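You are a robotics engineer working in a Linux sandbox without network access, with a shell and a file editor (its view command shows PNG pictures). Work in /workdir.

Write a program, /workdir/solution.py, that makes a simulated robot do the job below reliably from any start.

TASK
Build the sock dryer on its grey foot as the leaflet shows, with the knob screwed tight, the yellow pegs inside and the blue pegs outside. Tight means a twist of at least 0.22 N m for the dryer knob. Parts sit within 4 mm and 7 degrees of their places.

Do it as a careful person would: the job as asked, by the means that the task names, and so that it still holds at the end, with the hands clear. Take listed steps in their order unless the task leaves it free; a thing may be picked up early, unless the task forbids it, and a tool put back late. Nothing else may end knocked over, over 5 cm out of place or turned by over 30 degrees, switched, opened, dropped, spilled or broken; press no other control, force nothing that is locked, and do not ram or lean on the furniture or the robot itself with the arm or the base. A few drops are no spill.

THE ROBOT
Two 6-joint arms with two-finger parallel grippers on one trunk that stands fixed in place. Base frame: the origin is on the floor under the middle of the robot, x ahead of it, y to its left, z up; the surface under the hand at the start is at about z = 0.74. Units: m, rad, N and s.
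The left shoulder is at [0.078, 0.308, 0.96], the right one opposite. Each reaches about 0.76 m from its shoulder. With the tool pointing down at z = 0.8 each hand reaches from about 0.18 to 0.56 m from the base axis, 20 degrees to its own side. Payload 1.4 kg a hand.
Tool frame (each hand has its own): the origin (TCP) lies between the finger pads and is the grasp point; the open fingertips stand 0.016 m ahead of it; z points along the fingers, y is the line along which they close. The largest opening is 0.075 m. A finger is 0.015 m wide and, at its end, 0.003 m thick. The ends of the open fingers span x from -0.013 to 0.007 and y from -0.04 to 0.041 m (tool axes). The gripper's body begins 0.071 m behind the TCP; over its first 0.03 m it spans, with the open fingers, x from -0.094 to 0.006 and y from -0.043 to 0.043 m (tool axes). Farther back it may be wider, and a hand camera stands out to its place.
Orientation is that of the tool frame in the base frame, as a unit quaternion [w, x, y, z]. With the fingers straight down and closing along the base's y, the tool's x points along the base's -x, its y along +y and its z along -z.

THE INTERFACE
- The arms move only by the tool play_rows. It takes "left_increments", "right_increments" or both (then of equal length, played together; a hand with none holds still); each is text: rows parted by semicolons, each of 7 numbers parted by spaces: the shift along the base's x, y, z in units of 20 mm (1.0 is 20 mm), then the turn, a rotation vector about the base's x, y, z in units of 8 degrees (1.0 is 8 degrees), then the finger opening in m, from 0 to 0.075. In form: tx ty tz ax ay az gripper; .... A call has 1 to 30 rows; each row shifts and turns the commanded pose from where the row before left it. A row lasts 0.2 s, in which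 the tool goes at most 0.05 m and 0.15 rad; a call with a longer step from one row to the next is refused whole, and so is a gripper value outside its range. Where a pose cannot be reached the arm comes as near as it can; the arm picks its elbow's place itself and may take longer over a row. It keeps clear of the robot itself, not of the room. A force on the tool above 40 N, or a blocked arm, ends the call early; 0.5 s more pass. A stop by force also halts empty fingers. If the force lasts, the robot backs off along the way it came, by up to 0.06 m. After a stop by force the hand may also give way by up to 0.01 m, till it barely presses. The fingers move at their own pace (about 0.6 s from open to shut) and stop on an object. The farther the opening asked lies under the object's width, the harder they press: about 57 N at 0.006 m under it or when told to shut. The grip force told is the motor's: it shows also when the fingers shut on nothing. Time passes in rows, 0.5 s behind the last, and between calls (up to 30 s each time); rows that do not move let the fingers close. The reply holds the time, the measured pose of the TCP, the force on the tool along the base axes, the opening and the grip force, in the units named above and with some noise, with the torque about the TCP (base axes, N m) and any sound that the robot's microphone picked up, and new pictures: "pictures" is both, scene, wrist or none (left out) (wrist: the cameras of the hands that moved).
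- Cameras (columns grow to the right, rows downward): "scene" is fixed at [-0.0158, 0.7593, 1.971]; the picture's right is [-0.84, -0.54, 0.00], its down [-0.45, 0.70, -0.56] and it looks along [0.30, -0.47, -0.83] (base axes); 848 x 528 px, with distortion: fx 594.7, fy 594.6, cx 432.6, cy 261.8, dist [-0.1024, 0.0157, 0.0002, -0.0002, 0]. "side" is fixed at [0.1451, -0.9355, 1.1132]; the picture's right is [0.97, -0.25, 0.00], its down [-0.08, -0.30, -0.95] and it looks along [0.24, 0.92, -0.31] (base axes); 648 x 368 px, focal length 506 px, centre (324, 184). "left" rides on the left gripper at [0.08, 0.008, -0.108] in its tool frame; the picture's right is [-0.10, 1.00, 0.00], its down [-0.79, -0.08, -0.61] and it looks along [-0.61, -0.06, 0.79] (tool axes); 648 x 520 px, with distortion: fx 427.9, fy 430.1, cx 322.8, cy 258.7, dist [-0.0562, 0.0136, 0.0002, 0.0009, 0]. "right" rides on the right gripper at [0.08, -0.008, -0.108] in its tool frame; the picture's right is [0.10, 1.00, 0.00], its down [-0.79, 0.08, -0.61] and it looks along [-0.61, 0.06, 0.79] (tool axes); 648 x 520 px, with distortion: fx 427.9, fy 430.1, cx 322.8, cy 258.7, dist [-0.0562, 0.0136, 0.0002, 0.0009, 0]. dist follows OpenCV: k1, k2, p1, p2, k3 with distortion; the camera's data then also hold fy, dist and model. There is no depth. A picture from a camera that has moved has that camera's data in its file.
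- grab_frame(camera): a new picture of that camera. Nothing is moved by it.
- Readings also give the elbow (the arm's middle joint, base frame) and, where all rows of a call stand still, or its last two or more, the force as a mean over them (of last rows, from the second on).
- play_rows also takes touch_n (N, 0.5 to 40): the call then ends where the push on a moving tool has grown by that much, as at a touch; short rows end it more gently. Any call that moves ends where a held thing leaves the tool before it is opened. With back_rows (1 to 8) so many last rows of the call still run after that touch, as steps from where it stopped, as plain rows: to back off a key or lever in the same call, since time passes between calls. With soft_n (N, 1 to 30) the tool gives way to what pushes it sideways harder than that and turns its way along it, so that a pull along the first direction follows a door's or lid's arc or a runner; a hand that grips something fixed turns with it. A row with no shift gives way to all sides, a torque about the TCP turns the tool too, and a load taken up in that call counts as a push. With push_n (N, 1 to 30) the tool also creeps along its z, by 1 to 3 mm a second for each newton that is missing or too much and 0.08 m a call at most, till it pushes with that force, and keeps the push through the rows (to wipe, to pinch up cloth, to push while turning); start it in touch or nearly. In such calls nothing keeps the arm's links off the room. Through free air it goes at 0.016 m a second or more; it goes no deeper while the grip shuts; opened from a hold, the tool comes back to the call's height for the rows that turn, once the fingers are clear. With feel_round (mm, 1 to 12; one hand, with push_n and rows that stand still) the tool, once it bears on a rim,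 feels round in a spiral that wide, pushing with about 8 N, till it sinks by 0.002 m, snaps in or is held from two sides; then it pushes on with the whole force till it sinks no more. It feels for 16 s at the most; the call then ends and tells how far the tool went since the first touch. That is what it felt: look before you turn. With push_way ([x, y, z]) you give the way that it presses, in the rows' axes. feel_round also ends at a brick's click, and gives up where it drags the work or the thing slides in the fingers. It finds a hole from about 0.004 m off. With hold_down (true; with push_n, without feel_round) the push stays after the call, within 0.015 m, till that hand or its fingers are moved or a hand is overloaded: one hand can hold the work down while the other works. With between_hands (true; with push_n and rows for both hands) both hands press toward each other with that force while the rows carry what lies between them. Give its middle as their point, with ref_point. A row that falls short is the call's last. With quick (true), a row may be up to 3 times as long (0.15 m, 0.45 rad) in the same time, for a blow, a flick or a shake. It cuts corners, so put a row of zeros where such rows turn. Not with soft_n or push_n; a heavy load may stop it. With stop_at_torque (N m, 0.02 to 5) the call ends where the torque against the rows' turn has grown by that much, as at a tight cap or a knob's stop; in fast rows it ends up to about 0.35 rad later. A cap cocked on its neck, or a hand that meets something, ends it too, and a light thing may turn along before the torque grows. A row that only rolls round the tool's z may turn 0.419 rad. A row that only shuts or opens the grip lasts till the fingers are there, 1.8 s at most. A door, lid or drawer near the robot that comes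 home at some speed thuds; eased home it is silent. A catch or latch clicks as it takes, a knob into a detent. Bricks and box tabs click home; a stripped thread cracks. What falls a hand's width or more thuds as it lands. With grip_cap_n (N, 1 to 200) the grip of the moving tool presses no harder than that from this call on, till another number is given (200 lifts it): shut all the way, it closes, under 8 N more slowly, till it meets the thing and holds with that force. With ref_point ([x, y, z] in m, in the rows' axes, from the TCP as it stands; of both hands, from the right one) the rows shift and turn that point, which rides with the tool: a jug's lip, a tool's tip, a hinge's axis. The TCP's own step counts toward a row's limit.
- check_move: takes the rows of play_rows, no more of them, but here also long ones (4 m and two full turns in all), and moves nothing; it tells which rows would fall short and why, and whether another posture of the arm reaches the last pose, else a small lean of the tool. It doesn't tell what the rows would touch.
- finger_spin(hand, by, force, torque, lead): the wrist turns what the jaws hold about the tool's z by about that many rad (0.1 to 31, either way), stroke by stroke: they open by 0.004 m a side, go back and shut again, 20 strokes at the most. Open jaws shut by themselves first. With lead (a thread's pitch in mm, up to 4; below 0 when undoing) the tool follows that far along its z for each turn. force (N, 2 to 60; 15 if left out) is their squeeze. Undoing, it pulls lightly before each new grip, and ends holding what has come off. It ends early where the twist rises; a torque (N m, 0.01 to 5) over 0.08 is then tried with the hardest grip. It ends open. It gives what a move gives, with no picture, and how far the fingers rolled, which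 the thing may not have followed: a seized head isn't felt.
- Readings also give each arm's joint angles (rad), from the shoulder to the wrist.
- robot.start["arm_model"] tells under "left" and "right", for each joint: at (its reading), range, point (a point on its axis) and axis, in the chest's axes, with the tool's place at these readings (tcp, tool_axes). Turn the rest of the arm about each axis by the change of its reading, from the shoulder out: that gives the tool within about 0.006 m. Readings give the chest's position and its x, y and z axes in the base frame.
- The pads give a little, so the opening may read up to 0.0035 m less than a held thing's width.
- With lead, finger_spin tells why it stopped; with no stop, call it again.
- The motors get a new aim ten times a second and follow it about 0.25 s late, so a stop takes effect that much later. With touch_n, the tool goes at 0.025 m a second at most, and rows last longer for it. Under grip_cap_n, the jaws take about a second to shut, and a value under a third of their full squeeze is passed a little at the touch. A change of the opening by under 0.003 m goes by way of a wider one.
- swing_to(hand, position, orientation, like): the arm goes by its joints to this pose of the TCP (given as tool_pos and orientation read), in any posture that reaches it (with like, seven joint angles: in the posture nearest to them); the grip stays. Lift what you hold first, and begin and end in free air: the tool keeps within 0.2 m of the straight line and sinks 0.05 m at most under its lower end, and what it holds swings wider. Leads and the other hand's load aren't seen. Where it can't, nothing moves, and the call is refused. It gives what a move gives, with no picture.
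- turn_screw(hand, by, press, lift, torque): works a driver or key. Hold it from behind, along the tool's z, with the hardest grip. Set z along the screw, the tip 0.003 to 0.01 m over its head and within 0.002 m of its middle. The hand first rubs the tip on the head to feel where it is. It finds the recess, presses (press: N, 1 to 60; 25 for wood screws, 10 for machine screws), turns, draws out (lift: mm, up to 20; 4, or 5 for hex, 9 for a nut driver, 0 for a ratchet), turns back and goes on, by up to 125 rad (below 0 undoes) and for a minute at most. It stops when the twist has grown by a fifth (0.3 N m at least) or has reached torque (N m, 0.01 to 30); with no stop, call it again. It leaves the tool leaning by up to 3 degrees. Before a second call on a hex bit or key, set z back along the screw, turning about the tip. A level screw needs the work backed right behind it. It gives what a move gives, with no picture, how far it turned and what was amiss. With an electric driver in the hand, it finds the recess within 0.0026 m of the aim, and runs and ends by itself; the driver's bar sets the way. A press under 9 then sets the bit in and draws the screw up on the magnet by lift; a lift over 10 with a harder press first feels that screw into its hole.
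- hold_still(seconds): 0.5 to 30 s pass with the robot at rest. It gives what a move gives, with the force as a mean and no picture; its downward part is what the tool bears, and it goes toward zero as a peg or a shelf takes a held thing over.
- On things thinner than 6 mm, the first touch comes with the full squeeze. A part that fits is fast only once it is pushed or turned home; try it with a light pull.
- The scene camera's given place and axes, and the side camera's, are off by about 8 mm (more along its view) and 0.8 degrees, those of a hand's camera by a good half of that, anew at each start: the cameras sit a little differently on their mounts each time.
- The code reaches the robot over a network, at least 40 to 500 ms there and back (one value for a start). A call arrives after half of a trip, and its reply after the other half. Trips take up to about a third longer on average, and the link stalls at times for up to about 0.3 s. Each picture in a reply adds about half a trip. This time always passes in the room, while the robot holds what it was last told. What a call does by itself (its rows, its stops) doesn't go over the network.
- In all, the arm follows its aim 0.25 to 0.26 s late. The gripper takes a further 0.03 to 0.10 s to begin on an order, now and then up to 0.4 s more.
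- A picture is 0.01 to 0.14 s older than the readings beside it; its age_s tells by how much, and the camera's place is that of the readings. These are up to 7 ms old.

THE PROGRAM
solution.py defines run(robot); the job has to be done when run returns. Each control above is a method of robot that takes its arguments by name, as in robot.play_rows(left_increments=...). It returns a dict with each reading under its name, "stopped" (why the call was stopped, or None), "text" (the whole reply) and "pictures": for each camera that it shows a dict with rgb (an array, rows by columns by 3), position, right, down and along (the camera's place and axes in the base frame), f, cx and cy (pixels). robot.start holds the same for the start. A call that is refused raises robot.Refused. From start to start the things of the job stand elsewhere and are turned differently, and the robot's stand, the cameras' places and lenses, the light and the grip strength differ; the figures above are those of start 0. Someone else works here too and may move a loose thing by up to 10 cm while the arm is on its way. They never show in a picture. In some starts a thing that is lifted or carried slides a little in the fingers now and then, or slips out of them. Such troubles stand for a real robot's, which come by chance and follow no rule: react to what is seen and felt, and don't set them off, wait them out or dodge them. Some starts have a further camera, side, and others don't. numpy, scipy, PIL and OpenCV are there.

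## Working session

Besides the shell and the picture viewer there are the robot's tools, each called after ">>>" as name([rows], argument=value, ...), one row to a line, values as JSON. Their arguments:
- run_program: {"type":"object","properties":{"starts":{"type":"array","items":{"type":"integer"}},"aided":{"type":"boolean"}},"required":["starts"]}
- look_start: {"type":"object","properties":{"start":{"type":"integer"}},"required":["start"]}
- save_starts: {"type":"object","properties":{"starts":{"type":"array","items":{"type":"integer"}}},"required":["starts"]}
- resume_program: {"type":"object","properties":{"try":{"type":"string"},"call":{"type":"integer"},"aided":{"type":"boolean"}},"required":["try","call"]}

Start 0 reads:
clock: 0.0
left_tool_pos: [0.2921, 0.4157, 0.9605]
left_orientation: [-0.002, -0.002, 1.0, 0.001]
left_ft_force: [0.2, 0.1, 0.6]
left_torque: [0.0, 0.0, -0.01]
left_gripper_width: 0.0752
left_finger_force: 0.0
left_joint angles: [-0.396, 0.108, 0.0, 1.789, 1.246, 1.573, -0.393]
left_elbow: [0.1048, 0.3192, 1.2229]
right_tool_pos: [0.2249, -0.5016, 1.0138]
right_orientation: [-0.001, 0.003, 1.0, -0.009]
right_ft_force: [0.3, 0.4, 0.1]
right_torque: [-0.03, -0.02, -0.02]
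right_gripper_width: 0.0749
right_finger_force: 0.1
right_joint angles: [-0.759, 0.066, 0.0, 1.623, 1.442, 1.585, -0.754]
right_elbow: [0.0889, -0.3251, 1.2226]
chest position: [-0.0, -0.0001, 0.96]
chest axes: [[1.0, -0.0002, 0.0], [0.0002, 1.0, 0.0], [0.0, 0.0, 1.0]]
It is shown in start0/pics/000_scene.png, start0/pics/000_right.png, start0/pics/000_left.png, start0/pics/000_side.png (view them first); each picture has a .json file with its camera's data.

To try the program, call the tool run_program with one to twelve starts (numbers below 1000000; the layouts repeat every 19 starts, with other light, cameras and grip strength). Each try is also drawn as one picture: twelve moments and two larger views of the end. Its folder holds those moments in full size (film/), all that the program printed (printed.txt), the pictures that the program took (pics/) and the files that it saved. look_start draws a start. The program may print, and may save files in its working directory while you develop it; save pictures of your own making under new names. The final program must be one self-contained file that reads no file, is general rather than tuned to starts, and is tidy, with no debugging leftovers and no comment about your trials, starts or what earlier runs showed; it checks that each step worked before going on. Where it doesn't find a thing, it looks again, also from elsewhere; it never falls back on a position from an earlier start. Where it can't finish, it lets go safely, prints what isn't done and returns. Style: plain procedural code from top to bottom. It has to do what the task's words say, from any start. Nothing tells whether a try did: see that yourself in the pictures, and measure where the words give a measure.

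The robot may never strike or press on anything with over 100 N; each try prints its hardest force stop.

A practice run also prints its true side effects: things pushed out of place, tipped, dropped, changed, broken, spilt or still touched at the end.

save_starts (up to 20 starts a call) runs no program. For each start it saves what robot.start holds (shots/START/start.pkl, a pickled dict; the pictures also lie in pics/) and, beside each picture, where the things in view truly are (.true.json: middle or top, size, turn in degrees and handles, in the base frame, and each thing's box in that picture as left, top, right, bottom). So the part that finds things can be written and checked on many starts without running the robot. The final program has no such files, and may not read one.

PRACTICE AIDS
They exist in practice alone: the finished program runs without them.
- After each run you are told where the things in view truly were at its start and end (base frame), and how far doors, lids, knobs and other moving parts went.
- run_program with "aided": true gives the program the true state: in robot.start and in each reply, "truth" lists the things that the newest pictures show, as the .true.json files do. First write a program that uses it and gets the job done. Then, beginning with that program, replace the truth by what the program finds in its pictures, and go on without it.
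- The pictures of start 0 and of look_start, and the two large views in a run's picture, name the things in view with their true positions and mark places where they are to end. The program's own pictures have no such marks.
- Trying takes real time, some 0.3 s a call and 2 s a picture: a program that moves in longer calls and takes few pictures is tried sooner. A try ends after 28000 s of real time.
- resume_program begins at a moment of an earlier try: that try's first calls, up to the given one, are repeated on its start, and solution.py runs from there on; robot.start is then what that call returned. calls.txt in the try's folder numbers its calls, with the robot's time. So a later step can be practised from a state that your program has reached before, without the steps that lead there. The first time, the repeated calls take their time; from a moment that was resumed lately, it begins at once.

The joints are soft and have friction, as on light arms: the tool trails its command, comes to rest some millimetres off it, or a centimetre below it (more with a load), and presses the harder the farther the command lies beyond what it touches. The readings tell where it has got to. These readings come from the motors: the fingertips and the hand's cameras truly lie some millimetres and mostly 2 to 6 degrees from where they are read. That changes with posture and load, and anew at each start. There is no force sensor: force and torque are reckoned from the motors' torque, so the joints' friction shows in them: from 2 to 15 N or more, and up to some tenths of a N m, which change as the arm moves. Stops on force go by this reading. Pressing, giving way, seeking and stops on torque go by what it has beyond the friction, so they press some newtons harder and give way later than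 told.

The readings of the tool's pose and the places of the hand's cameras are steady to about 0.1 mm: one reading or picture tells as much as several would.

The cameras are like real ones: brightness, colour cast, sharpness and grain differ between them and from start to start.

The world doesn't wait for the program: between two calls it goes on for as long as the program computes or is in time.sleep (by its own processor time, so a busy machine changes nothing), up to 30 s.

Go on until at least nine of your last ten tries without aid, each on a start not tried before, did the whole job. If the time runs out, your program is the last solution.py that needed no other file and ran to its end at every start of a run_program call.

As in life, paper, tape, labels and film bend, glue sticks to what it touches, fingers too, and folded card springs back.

```bash
cd /workdir; ls -laR . | head -60; nproc; free -g; python3 -V; pip list 2>/dev/null | head -60
```

```text
.:
total 16
drwxr-xr-x  4 agent agent 4096 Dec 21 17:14 .
drwxr-xr-x 22 root  root  4096 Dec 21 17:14 ..
drwxr-xr-x  2 agent agent 4096 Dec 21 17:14 pics
drwxr-xr-x  3 agent agent 4096 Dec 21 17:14 start0

./pics:
total 8
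drwxr-xr-x 2 agent agent 4096 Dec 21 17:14 .
drwxr-xr-x 4 agent agent 4096 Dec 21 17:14 ..

./start0:
total 12
drwxr-xr-x 3 agent agent 4096 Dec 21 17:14 .
drwxr-xr-x 4 agent agent 4096 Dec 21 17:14 ..
drwxr-xr-x 2 agent agent 4096 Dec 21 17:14 pics

./start0/pics:
total 1648
drwxr-xr-x 2 agent agent   4096 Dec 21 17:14 .
drwxr-xr-x 3 agent agent   4096 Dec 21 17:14 ..
-rw-r--r-- 1 agent agent    277 Jan  1  1970 000_left.json
-rw-r--r-- 1 agent agent 356160 Jan  1  1970 000_left.png
-rw-r--r-- 1 agent agent    278 Jan  1  1970 000_right.json
-rw-r--r-- 1 agent agent 374758 Jan  1  1970 000_right.png
-rw-r--r-- 1 agent agent    277 Jan  1  1970 000_scene.json
-rw-r--r-- 1 agent agent 588273 Jan  1  1970 000_scene.png
-rw-r--r-- 1 agent agent    198 Jan  1  1970 000_side.json
-rw-r--r-- 1 agent agent 338472 Jan  1  1970 000_side.png
2
               total        used        free      shared  buff/cache   available
Mem:               3           0           3           0           0           3
Swap:              0           0           0
Python 3.13.15
```

View /workdir/start0/pics/000_scene.png

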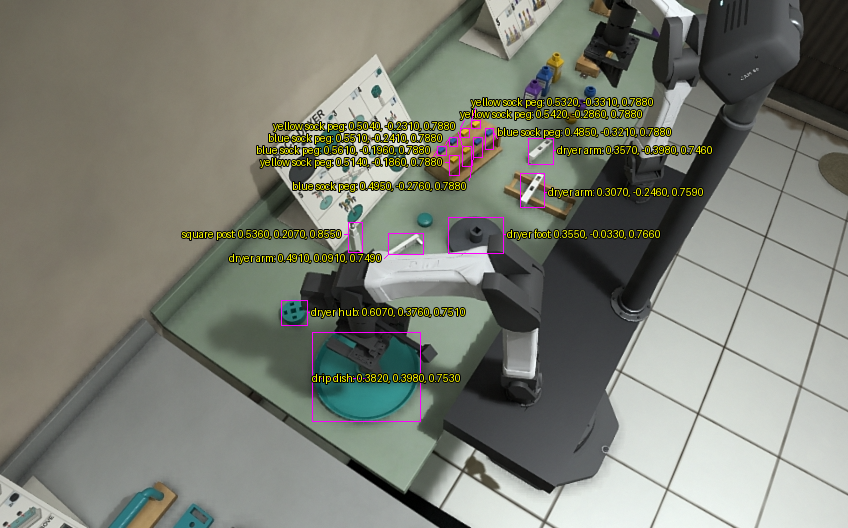

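View /workdir/start0/pics/000_right.png

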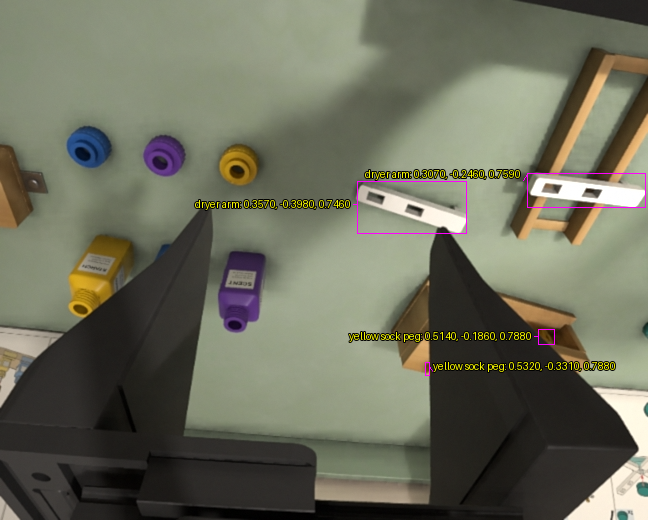

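View /workdir/start0/pics/000_left.png

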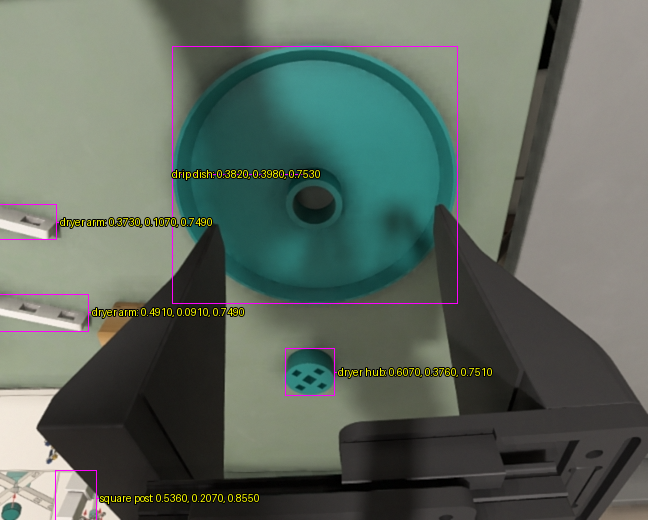

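View /workdir/start0/pics/000_side.png

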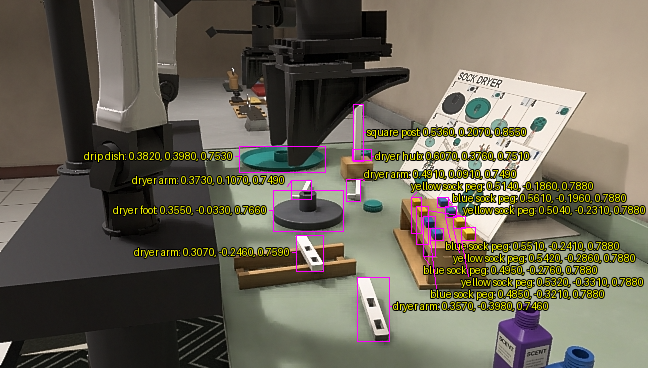

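>>> save_starts(starts=[0,1,2,3,4,5,6,7,8,9,10,11,12,13,14,15,16,17,18])

```text
shots/0: start.pkl, pics/000_scene.true.json, pics/000_right.true.json, pics/000_left.true.json, pics/000_side.true.json
shots/1: start.pkl, pics/000_scene.true.json, pics/000_right.true.json, pics/000_left.true.json, pics/000_side.true.json
shots/2: start.pkl, pics/000_scene.true.json, pics/000_right.true.json, pics/000_left.true.json, pics/000_side.true.json
shots/3: start.pkl, pics/000_scene.true.json, pics/000_right.true.json, pics/000_left.true.json, pics/000_side.true.json
shots/4: start.pkl, pics/000_scene.true.json, pics/000_right.true.json, pics/000_left.true.json, pics/000_side.true.json
shots/5: start.pkl, pics/000_scene.true.json, pics/000_right.true.json, pics/000_left.true.json, pics/000_side.true.json
shots/6: start.pkl, pics/000_scene.true.json, pics/000_right.true.json, pics/000_left.true.json, pics/000_side.true.json
shots/7: start.pkl, pics/000_scene.true.json, pics/000_right.true.json, pics/000_left.true.json, pics/000_side.true.json
shots/8: start.pkl, pics/000_scene.true.json, pics/000_right.true.json, pics/000_left.true.json, pics/000_side.true.json
shots/9: start.pkl, pics/000_scene.true.json, pics/000_right.true.json, pics/000_left.true.json, pics/000_side.true.json
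shots/10: start.pkl, pics/000_scene.true.json, pics/000_right.true.json, pics/000_left.true.json, pics/000_side.true.json
shots/11: start.pkl, pics/000_scene.true.json, pics/000_right.true.json, pics/000_left.true.json, pics/000_side.true.json
shots/12: start.pkl, pics/000_scene.true.json, pics/000_right.true.json, pics/000_left.true.json, pics/000_side.true.json
shots/13: start.pkl, pics/000_scene.true.json, pics/000_right.true.json, pics/000_left.true.json, pics/000_side.true.json
shots/14: start.pkl, pics/000_scene.true.json, pics/000_right.true.json, pics/000_left.true.json, pics/000_side.true.json
shots/15: start.pkl, pics/000_scene.true.json, pics/000_right.true.json, pics/000_left.true.json, pics/000_side.true.json
shots/16: start.pkl, pics/000_scene.true.json, pics/000_right.true.json, pics/000_left.true.json, pics/000_side.true.json
shots/17: start.pkl, pics/000_scene.true.json, pics/000_right.true.json, pics/000_left.true.json, pics/000_side.true.json
shots/18: start.pkl, pics/000_scene.true.json, pics/000_right.true.json, pics/000_left.true.json, pics/000_side.true.json
```

```bash
cd /workdir; python3 -c "
import pickle, json
s=pickle.load(open('shots/0/start.pkl','rb'))
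for k,v in s.items():
    if k=='pictures':
        for c,p in v.items(): print(c,{a:(b.shape if a=='rgb' else b) for a,b in p.items()})
    else: print(k,repr(v))
"; for f in shots/0/pics/*.true.json; do echo $f; cat $f; echo; done; ls shots/0/pics
```

```text
stopped None
text 'clock: 0.0\nleft_tool_pos: [0.2921, 0.4157, 0.9605]\nleft_orientation: [-0.002, -0.002, 1.0, 0.001]\nleft_ft_force: [0.2, 0.1, 0.6]\nleft_torque: [0.0, 0.0, -0.01]\nleft_gripper_width: 0.0752\nleft_finger_force: 0.0\nleft_joint angles: [-0.396, 0.108, 0.0, 1.789, 1.246, 1.573, -0.393]\nleft_elbow: [0.1048, 0.3192, 1.2229]\nright_tool_pos: [0.2249, -0.5016, 1.0138]\nright_orientation: [-0.001, 0.003, 1.0, -0.009]\nright_ft_force: [0.3, 0.4, 0.1]\nright_torque: [-0.03, -0.02, -0.02]\nright_gripper_width: 0.0749\nright_finger_force: 0.1\nright_joint angles: [-0.759, 0.066, 0.0, 1.623, 1.442, 1.585, -0.754]\nright_elbow: [0.0889, -0.3251, 1.2226]\nchest position: [-0.0, -0.0001, 0.96]\nchest axes: [[1.0, -0.0002, 0.0], [0.0002, 1.0, 0.0], [0.0, 0.0, 1.0]]'
clock 0.0
left_tool_pos [0.2921, 0.4157, 0.9605]
left_orientation [-0.002, -0.002, 1.0, 0.001]
left_ft_force [0.2, 0.1, 0.6]
left_torque [0.0, 0.0, -0.01]
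left_gripper_width 0.0752
left_finger_force 0.0
left_joint angles [-0.396, 0.108, 0.0, 1.789, 1.246, 1.573, -0.393]
left_elbow [0.1048, 0.3192, 1.2229]
right_tool_pos [0.2249, -0.5016, 1.0138]
right_orientation [-0.001, 0.003, 1.0, -0.009]
right_ft_force [0.3, 0.4, 0.1]
right_torque [-0.03, -0.02, -0.02]
right_gripper_width 0.0749
right_finger_force 0.1
right_joint angles [-0.759, 0.066, 0.0, 1.623, 1.442, 1.585, -0.754]
right_elbow [0.0889, -0.3251, 1.2226]
chest position [-0.0, -0.0001, 0.96]
chest axes [[1.0, -0.0002, 0.0], [0.0002, 1.0, 0.0], [0.0, 0.0, 1.0]]
scene {'position': array([-0.0158,  0.7593,  1.971 ]), 'right': array([-0.8416, -0.5402,  0.    ]), 'down': array([-0.4487,  0.699 , -0.5569]), 'along': array([ 0.3008, -0.4686, -0.8306]), 'f': 594.7, 'cx': 432.6, 'cy': 261.8, 'fy': 594.6, 'dist': array([-0.1024,  0.0157,  0.0002, -0.0002,  0.    ]), 'model': 'radial', 'age_s': 0.052, 'rgb': (528, 848, 3)}
right {'position': array([ 0.1445, -0.5075,  1.1217]), 'right': array([-0.0929,  0.9955, -0.0182]), 'down': array([0.7875, 0.0846, 0.6105]), 'along': array([ 0.6093,  0.0424, -0.7919]), 'f': 427.9, 'cx': 322.8, 'cy': 258.7, 'fy': 430.1, 'dist': array([-0.0562,  0.0136,  0.0002,  0.0009,  0.    ]), 'model': 'radial', 'age_s': 0.052, 'rgb': (520, 648, 3)}
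left {'position': array([0.2122, 0.4236, 1.0679]), 'right': array([ 9.240e-02,  9.957e-01, -4.000e-04]), 'down': array([ 0.7885, -0.0729,  0.6108]), 'along': array([ 0.608 , -0.0568, -0.7918]), 'f': 427.9, 'cx': 322.8, 'cy': 258.7, 'fy': 430.1, 'dist': array([-0.0562,  0.0136,  0.0002,  0.0009,  0.    ]), 'model': 'radial', 'age_s': 0.031, 'rgb': (520, 648, 3)}
side {'position': array([ 0.1451, -0.9355,  1.1132]), 'right': array([ 0.967 , -0.2548,  0.    ]), 'down': array([-0.0786, -0.2983, -0.9512]), 'along': array([ 0.2424,  0.9198, -0.3085]), 'f': 505.5, 'cx': 324.0, 'cy': 184.0, 'age_s': 0.027, 'rgb': (368, 648, 3)}
arm_model {'left': {'at': [-0.39689, 0.10821, 0.0, 1.78966, 1.24634, 1.57289, -0.39252], 'range': [[-2.58309, 3.01942], [-1.53589, 2.05949], [0.0, 0.0], [0.03491, 3.05433], [-1.53589, 1.53589], [0.03491, 3.10669], [-2.05949, 2.05949]], 'point': [[0.06, 0.3, -0.0409], [0.0785, 0.3077, 0.0], [0.0785, 0.3077, 0.0], [0.1048, 0.3187, 0.2625], [0.3365, 0.4159, 0.2406], [0.3727, 0.4311, 0.1665], [0.3362, 0.4159, 0.1313]], 'axis': [[0.0, 0.0, -1.0], [-0.3866, 0.9223, 0.0], [0.0, 0.0, 0.0], [-0.3866, 0.9223, 0.0], [-0.3866, 0.9223, 0.0], [0.9223, 0.3866, -0.0027], [0.0033, -0.0009, 1.0]], 'slides': [False, False, False, False, False, False, False], 'tcp': [0.2918, 0.4158, 0.0004], 'tool_axes': [[-1.0, -0.0044, 0.0033], [-0.0044, 1.0, 0.0009], [-0.0033, 0.0009, -1.0]]}, 'right': {'at': [-0.75974, 0.06597, 0.0, 1.62368, 1.44129, 1.58458, -0.75416], 'range': [[-2.58309, 3.01942], [-1.53589, 2.05949], [0.0, 0.0], [0.03491, 3.05433], [-1.53589, 1.53589], [0.03491, 3.10669], [-2.05949, 2.05949]], 'point': [[0.06, -0.3, -0.0409], [0.0745, -0.3138, 0.0], [0.0745, -0.3138, 0.0], [0.0871, -0.3257, 0.2634], [0.2687, -0.4982, 0.2939], [0.2979, -0.526, 0.2204], [0.2692, -0.4994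, 0.1846]], 'axis': [[0.0, 0.0, 1.0], [0.6887, 0.725, 0.0], [0.0, 0.0, 0.0], [0.6887, 0.725, 0.0], [0.6887, 0.725, 0.0], [-0.725, 0.6887, -0.0105], [-0.0019, -0.0172, -0.9999]], 'slides': [False, False, False, False, False, False, False], 'tcp': [0.2249, -0.5014, 0.0537], 'tool_axes': [[-1.0, 0.0056, 0.0018], [0.0056, 0.9998, -0.0172], [-0.0019, -0.0172, -0.9999]]}}
shots/0/pics/000_left.true.json
{"time_s": 0.0, "things": [{"name": "dryer foot", "centre": [0.355, -0.033, 0.766], "size": [0.14, 0.14, 0.052], "yaw": 170.0, "tilt": 0, "foot_top_z": [0.74, 0.792]}, {"name": "drip dish", "centre": [0.382, 0.398, 0.753], "size": [0.237, 0.237, 0.026], "yaw": -97.0, "tilt": 0, "foot_top_z": [0.74, 0.766], "box": [172, 46, 457, 303]}, {"name": "square post", "centre": [0.536, 0.207, 0.855], "size": [0.016, 0.016, 0.214], "yaw": -96.0, "tilt": 0, "foot_top_z": [0.748, 0.962], "box": [55, 470, 96, 524]}, {"name": "dryer hub", "centre": [0.607, 0.376, 0.751], "size": [0.056, 0.056, 0.022], "yaw": 139.0, "tilt": 0, "foot_top_z": [0.74, 0.762], "box": [285, 348, 334, 395]}, {"name": "dryer arm", "centre": [0.357, -0.398, 0.746], "size": [0.109, 0.018, 0.03], "yaw": -96.0, "tilt": 11, "foot_top_z": [0.72, 0.771]}, {"name": "yellow sock peg", "centre": [0.514, -0.186, 0.788], "size": [0.022, 0.014, 0.064], "yaw": -102.0, "tilt": 0, "foot_top_z": [0.756, 0.82]}, {"name": "blue sock peg", "centre": [0.561, -0.196, 0.788], "size": [0.022, 0.014, 0.064], "yaw": -102.0, "tilt": 0, "foot_top_z": [0.756, 0.82]}, {"name": "dryer arm", "centre": [0.491, 0.091, 0.749], "size": [0.109, 0.018, 0.03], "yaw": 71.0, "tilt": 90, "foot_top_z": [0.74, 0.758], "box": [-7, 294, 88, 331]}, {"name": "yellow sock peg", "centre": [0.504, -0.231, 0.788], "size": [0.022, 0.014, 0.064], "yaw": -102.0, "tilt": 0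, "foot_top_z": [0.756, 0.82]}, {"name": "blue sock peg", "centre": [0.551, -0.241, 0.788], "size": [0.022, 0.014, 0.064], "yaw": -102.0, "tilt": 0, "foot_top_z": [0.756, 0.82]}, {"name": "dryer arm", "centre": [0.307, -0.246, 0.759], "size": [0.109, 0.018, 0.03], "yaw": -89.0, "tilt": 0, "foot_top_z": [0.744, 0.774]}, {"name": "yellow sock peg", "centre": [0.542, -0.286, 0.788], "size": [0.022, 0.014, 0.064], "yaw": -102.0, "tilt": 0, "foot_top_z": [0.756, 0.82]}, {"name": "blue sock peg", "centre": [0.495, -0.276, 0.788], "size": [0.022, 0.014, 0.064], "yaw": -102.0, "tilt": 0, "foot_top_z": [0.756, 0.82]}, {"name": "dryer arm", "centre": [0.373, 0.107, 0.749], "size": [0.109, 0.018, 0.03], "yaw": 69.0, "tilt": 90, "foot_top_z": [0.74, 0.758], "box": [-7, 204, 56, 239]}, {"name": "yellow sock peg", "centre": [0.532, -0.331, 0.788], "size": [0.022, 0.014, 0.064], "yaw": -102.0, "tilt": 0, "foot_top_z": [0.756, 0.82]}, {"name": "blue sock peg", "centre": [0.485, -0.321, 0.788], "size": [0.022, 0.014, 0.064], "yaw": -102.0, "tilt": 0, "foot_top_z": [0.756, 0.82]}]}
shots/0/pics/000_right.true.json
{"time_s": 0.0, "things": [{"name": "dryer foot", "centre": [0.355, -0.033, 0.766], "size": [0.14, 0.14, 0.052], "yaw": 170.0, "tilt": 0, "foot_top_z": [0.74, 0.792]}, {"name": "drip dish", "centre": [0.382, 0.398, 0.753], "size": [0.237, 0.237, 0.026], "yaw": -97.0, "tilt": 0, "foot_top_z": [0.74, 0.766]}, {"name": "square post", "centre": [0.536, 0.207, 0.855], "size": [0.016, 0.016, 0.214], "yaw": -96.0, "tilt": 0, "foot_top_z": [0.748, 0.962]}, {"name": "dryer hub", "centre": [0.607, 0.376, 0.751], "size": [0.056, 0.056, 0.022], "yaw": 139.0, "tilt": 0, "foot_top_z": [0.74, 0.762]}, {"name": "dryer arm", "centre": [0.357, -0.398, 0.746], "size": [0.109, 0.018, 0.03], "yaw":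 -96.0, "tilt": 11, "foot_top_z": [0.72, 0.771], "box": [357, 181, 466, 233]}, {"name": "yellow sock peg", "centre": [0.514, -0.186, 0.788], "size": [0.022, 0.014, 0.064], "yaw": -102.0, "tilt": 0, "foot_top_z": [0.756, 0.82], "box": [538, 329, 554, 344]}, {"name": "blue sock peg", "centre": [0.561, -0.196, 0.788], "size": [0.022, 0.014, 0.064], "yaw": -102.0, "tilt": 0, "foot_top_z": [0.756, 0.82]}, {"name": "dryer arm", "centre": [0.491, 0.091, 0.749], "size": [0.109, 0.018, 0.03], "yaw": 71.0, "tilt": 90, "foot_top_z": [0.74, 0.758]}, {"name": "yellow sock peg", "centre": [0.504, -0.231, 0.788], "size": [0.022, 0.014, 0.064], "yaw": -102.0, "tilt": 0, "foot_top_z": [0.756, 0.82]}, {"name": "blue sock peg", "centre": [0.551, -0.241, 0.788], "size": [0.022, 0.014, 0.064], "yaw": -102.0, "tilt": 0, "foot_top_z": [0.756, 0.82]}, {"name": "dryer arm", "centre": [0.307, -0.246, 0.759], "size": [0.109, 0.018, 0.03], "yaw": -89.0, "tilt": 0, "foot_top_z": [0.744, 0.774], "box": [527, 173, 645, 207]}, {"name": "yellow sock peg", "centre": [0.542, -0.286, 0.788], "size": [0.022, 0.014, 0.064], "yaw": -102.0, "tilt": 0, "foot_top_z": [0.756, 0.82]}, {"name": "blue sock peg", "centre": [0.495, -0.276, 0.788], "size": [0.022, 0.014, 0.064], "yaw": -102.0, "tilt": 0, "foot_top_z": [0.756, 0.82]}, {"name": "dryer arm", "centre": [0.373, 0.107, 0.749], "size": [0.109, 0.018, 0.03], "yaw": 69.0, "tilt": 90, "foot_top_z": [0.74, 0.758]}, {"name": "yellow sock peg", "centre": [0.532, -0.331, 0.788], "size": [0.022, 0.014, 0.064], "yaw": -102.0, "tilt": 0, "foot_top_z": [0.756, 0.82], "box": [425, 362, 429, 375]}, {"name": "blue sock peg", "centre": [0.485, -0.321, 0.788], "size": [0.022, 0.014, 0.064], "yaw": -102.0, "tilt": 0, "foot_top_z": [0.756, 0.82]}]}
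shots/0/pics/000_scene.true.json
{"time_s": 0.0, "things": [{"name": "dryer foot", "centre": [0.355, -0.033, 0.766], "size": [0.14, 0.14, 0.052], "yaw": 170.0, "tilt": 0, "foot_top_z": [0.74, 0.792], "box": [448, 217, 503, 253]}, {"name": "drip dish", "centre": [0.382, 0.398, 0.753], "size": [0.237, 0.237, 0.026], "yaw": -97.0, "tilt": 0, "foot_top_z": [0.74, 0.766], "box": [312, 332, 420, 421]}, {"name": "square post", "centre": [0.536, 0.207, 0.855], "size": [0.016, 0.016, 0.214], "yaw": -96.0, "tilt": 0, "foot_top_z": [0.748, 0.962], "box": [348, 222, 362, 252]}, {"name": "dryer hub", "centre": [0.607, 0.376, 0.751], "size": [0.056, 0.056, 0.022], "yaw": 139.0, "tilt": 0, "foot_top_z": [0.74, 0.762], "box": [281, 300, 307, 325]}, {"name": "dryer arm", "centre": [0.357, -0.398, 0.746], "size": [0.109, 0.018, 0.03], "yaw": -96.0, "tilt": 11, "foot_top_z": [0.72, 0.771], "box": [528, 138, 553, 164]}, {"name": "yellow sock peg", "centre": [0.514, -0.186, 0.788], "size": [0.022, 0.014, 0.064], "yaw": -102.0, "tilt": 0, "foot_top_z": [0.756, 0.82], "box": [449, 155, 459, 175]}, {"name": "blue sock peg", "centre": [0.561, -0.196, 0.788], "size": [0.022, 0.014, 0.064], "yaw": -102.0, "tilt": 0, "foot_top_z": [0.756, 0.82], "box": [437, 146, 446, 155]}, {"name": "dryer arm", "centre": [0.491, 0.091, 0.749], "size": [0.109, 0.018, 0.03], "yaw": 71.0, "tilt": 90, "foot_top_z": [0.74, 0.758], "box": [388, 233, 423, 254]}, {"name": "yellow sock peg", "centre": [0.504, -0.231, 0.788], "size": [0.022, 0.014, 0.064], "yaw": -102.0, "tilt": 0, "foot_top_z": [0.756, 0.82], "box": [462, 146, 471, 166]}, {"name": "blue sock peg", "centre": [0.551, -0.241, 0.788], "size": [0.022, 0.014, 0.064], "yaw": -102.0, "tilt": 0, "foot_top_z": [0.756, 0.82], "box": [449, 137, 457, 146]}, {"name": "dryer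 arm", "centre": [0.307, -0.246, 0.759], "size": [0.109, 0.018, 0.03], "yaw": -89.0, "tilt": 0, "foot_top_z": [0.744, 0.774], "box": [520, 173, 544, 207]}, {"name": "yellow sock peg", "centre": [0.542, -0.286, 0.788], "size": [0.022, 0.014, 0.064], "yaw": -102.0, "tilt": 0, "foot_top_z": [0.756, 0.82], "box": [460, 128, 469, 137]}, {"name": "blue sock peg", "centre": [0.495, -0.276, 0.788], "size": [0.022, 0.014, 0.064], "yaw": -102.0, "tilt": 0, "foot_top_z": [0.756, 0.82], "box": [473, 137, 482, 157]}, {"name": "dryer arm", "centre": [0.373, 0.107, 0.749], "size": [0.109, 0.018, 0.03], "yaw": 69.0, "tilt": 90, "foot_top_z": [0.74, 0.758]}, {"name": "yellow sock peg", "centre": [0.532, -0.331, 0.788], "size": [0.022, 0.014, 0.064], "yaw": -102.0, "tilt": 0, "foot_top_z": [0.756, 0.82], "box": [471, 120, 480, 128]}, {"name": "blue sock peg", "centre": [0.485, -0.321, 0.788], "size": [0.022, 0.014, 0.064], "yaw": -102.0, "tilt": 0, "foot_top_z": [0.756, 0.82], "box": [485, 128, 493, 149]}]}
shots/0/pics/000_side.true.json
{"time_s": 0.0, "things": [{"name": "dryer foot", "centre": [0.355, -0.033, 0.766], "size": [0.14, 0.14, 0.052], "yaw": 170.0, "tilt": 0, "foot_top_z": [0.74, 0.792], "box": [273, 190, 343, 231]}, {"name": "drip dish", "centre": [0.382, 0.398, 0.753], "size": [0.237, 0.237, 0.026], "yaw": -97.0, "tilt": 0, "foot_top_z": [0.74, 0.766], "box": [239, 146, 325, 172]}, {"name": "square post", "centre": [0.536, 0.207, 0.855], "size": [0.016, 0.016, 0.214], "yaw": -96.0, "tilt": 0, "foot_top_z": [0.748, 0.962], "box": [353, 104, 363, 161]}, {"name": "dryer hub", "centre": [0.607, 0.376, 0.751], "size": [0.056, 0.056, 0.022], "yaw": 139.0, "tilt": 0, "foot_top_z": [0.74, 0.762], "box": [352, 149, 371, 160]}, {"name": "dryer arm", "centre": [0.357, -0.398, 0.746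], "size": [0.109, 0.018, 0.03], "yaw": -96.0, "tilt": 11, "foot_top_z": [0.72, 0.771], "box": [357, 277, 389, 341]}, {"name": "yellow sock peg", "centre": [0.514, -0.186, 0.788], "size": [0.022, 0.014, 0.064], "yaw": -102.0, "tilt": 0, "foot_top_z": [0.756, 0.82], "box": [411, 197, 421, 233]}, {"name": "blue sock peg", "centre": [0.561, -0.196, 0.788], "size": [0.022, 0.014, 0.064], "yaw": -102.0, "tilt": 0, "foot_top_z": [0.756, 0.82], "box": [437, 197, 448, 207]}, {"name": "dryer arm", "centre": [0.491, 0.091, 0.749], "size": [0.109, 0.018, 0.03], "yaw": 71.0, "tilt": 90, "foot_top_z": [0.74, 0.758], "box": [346, 179, 360, 201]}, {"name": "yellow sock peg", "centre": [0.504, -0.231, 0.788], "size": [0.022, 0.014, 0.064], "yaw": -102.0, "tilt": 0, "foot_top_z": [0.756, 0.82], "box": [416, 206, 428, 244]}, {"name": "blue sock peg", "centre": [0.551, -0.241, 0.788], "size": [0.022, 0.014, 0.064], "yaw": -102.0, "tilt": 0, "foot_top_z": [0.756, 0.82], "box": [445, 206, 456, 217]}, {"name": "dryer arm", "centre": [0.307, -0.246, 0.759], "size": [0.109, 0.018, 0.03], "yaw": -89.0, "tilt": 0, "foot_top_z": [0.744, 0.774], "box": [296, 235, 323, 271]}, {"name": "yellow sock peg", "centre": [0.542, -0.286, 0.788], "size": [0.022, 0.014, 0.064], "yaw": -102.0, "tilt": 0, "foot_top_z": [0.756, 0.82], "box": [453, 216, 465, 228]}, {"name": "blue sock peg", "centre": [0.495, -0.276, 0.788], "size": [0.022, 0.014, 0.064], "yaw": -102.0, "tilt": 0, "foot_top_z": [0.756, 0.82], "box": [423, 216, 435, 256]}, {"name": "dryer arm", "centre": [0.373, 0.107, 0.749], "size": [0.109, 0.018, 0.03], "yaw": 69.0, "tilt": 90, "foot_top_z": [0.74, 0.758], "box": [291, 180, 311, 199]}, {"name": "yellow sock peg", "centre": [0.532, -0.331, 0.788], "size": [0.022, 0.014, 0.064], "yaw": -102.0, "tilt":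 0, "foot_top_z": [0.756, 0.82], "box": [461, 227, 475, 240]}, {"name": "blue sock peg", "centre": [0.485, -0.321, 0.788], "size": [0.022, 0.014, 0.064], "yaw": -102.0, "tilt": 0, "foot_top_z": [0.756, 0.82], "box": [430, 228, 443, 240]}]}
000_left.json
000_left.png
000_left.true.json
000_right.json
000_right.png
000_right.true.json
000_scene.json
000_scene.png
000_scene.true.json
000_side.json
000_side.png
000_side.true.json
```

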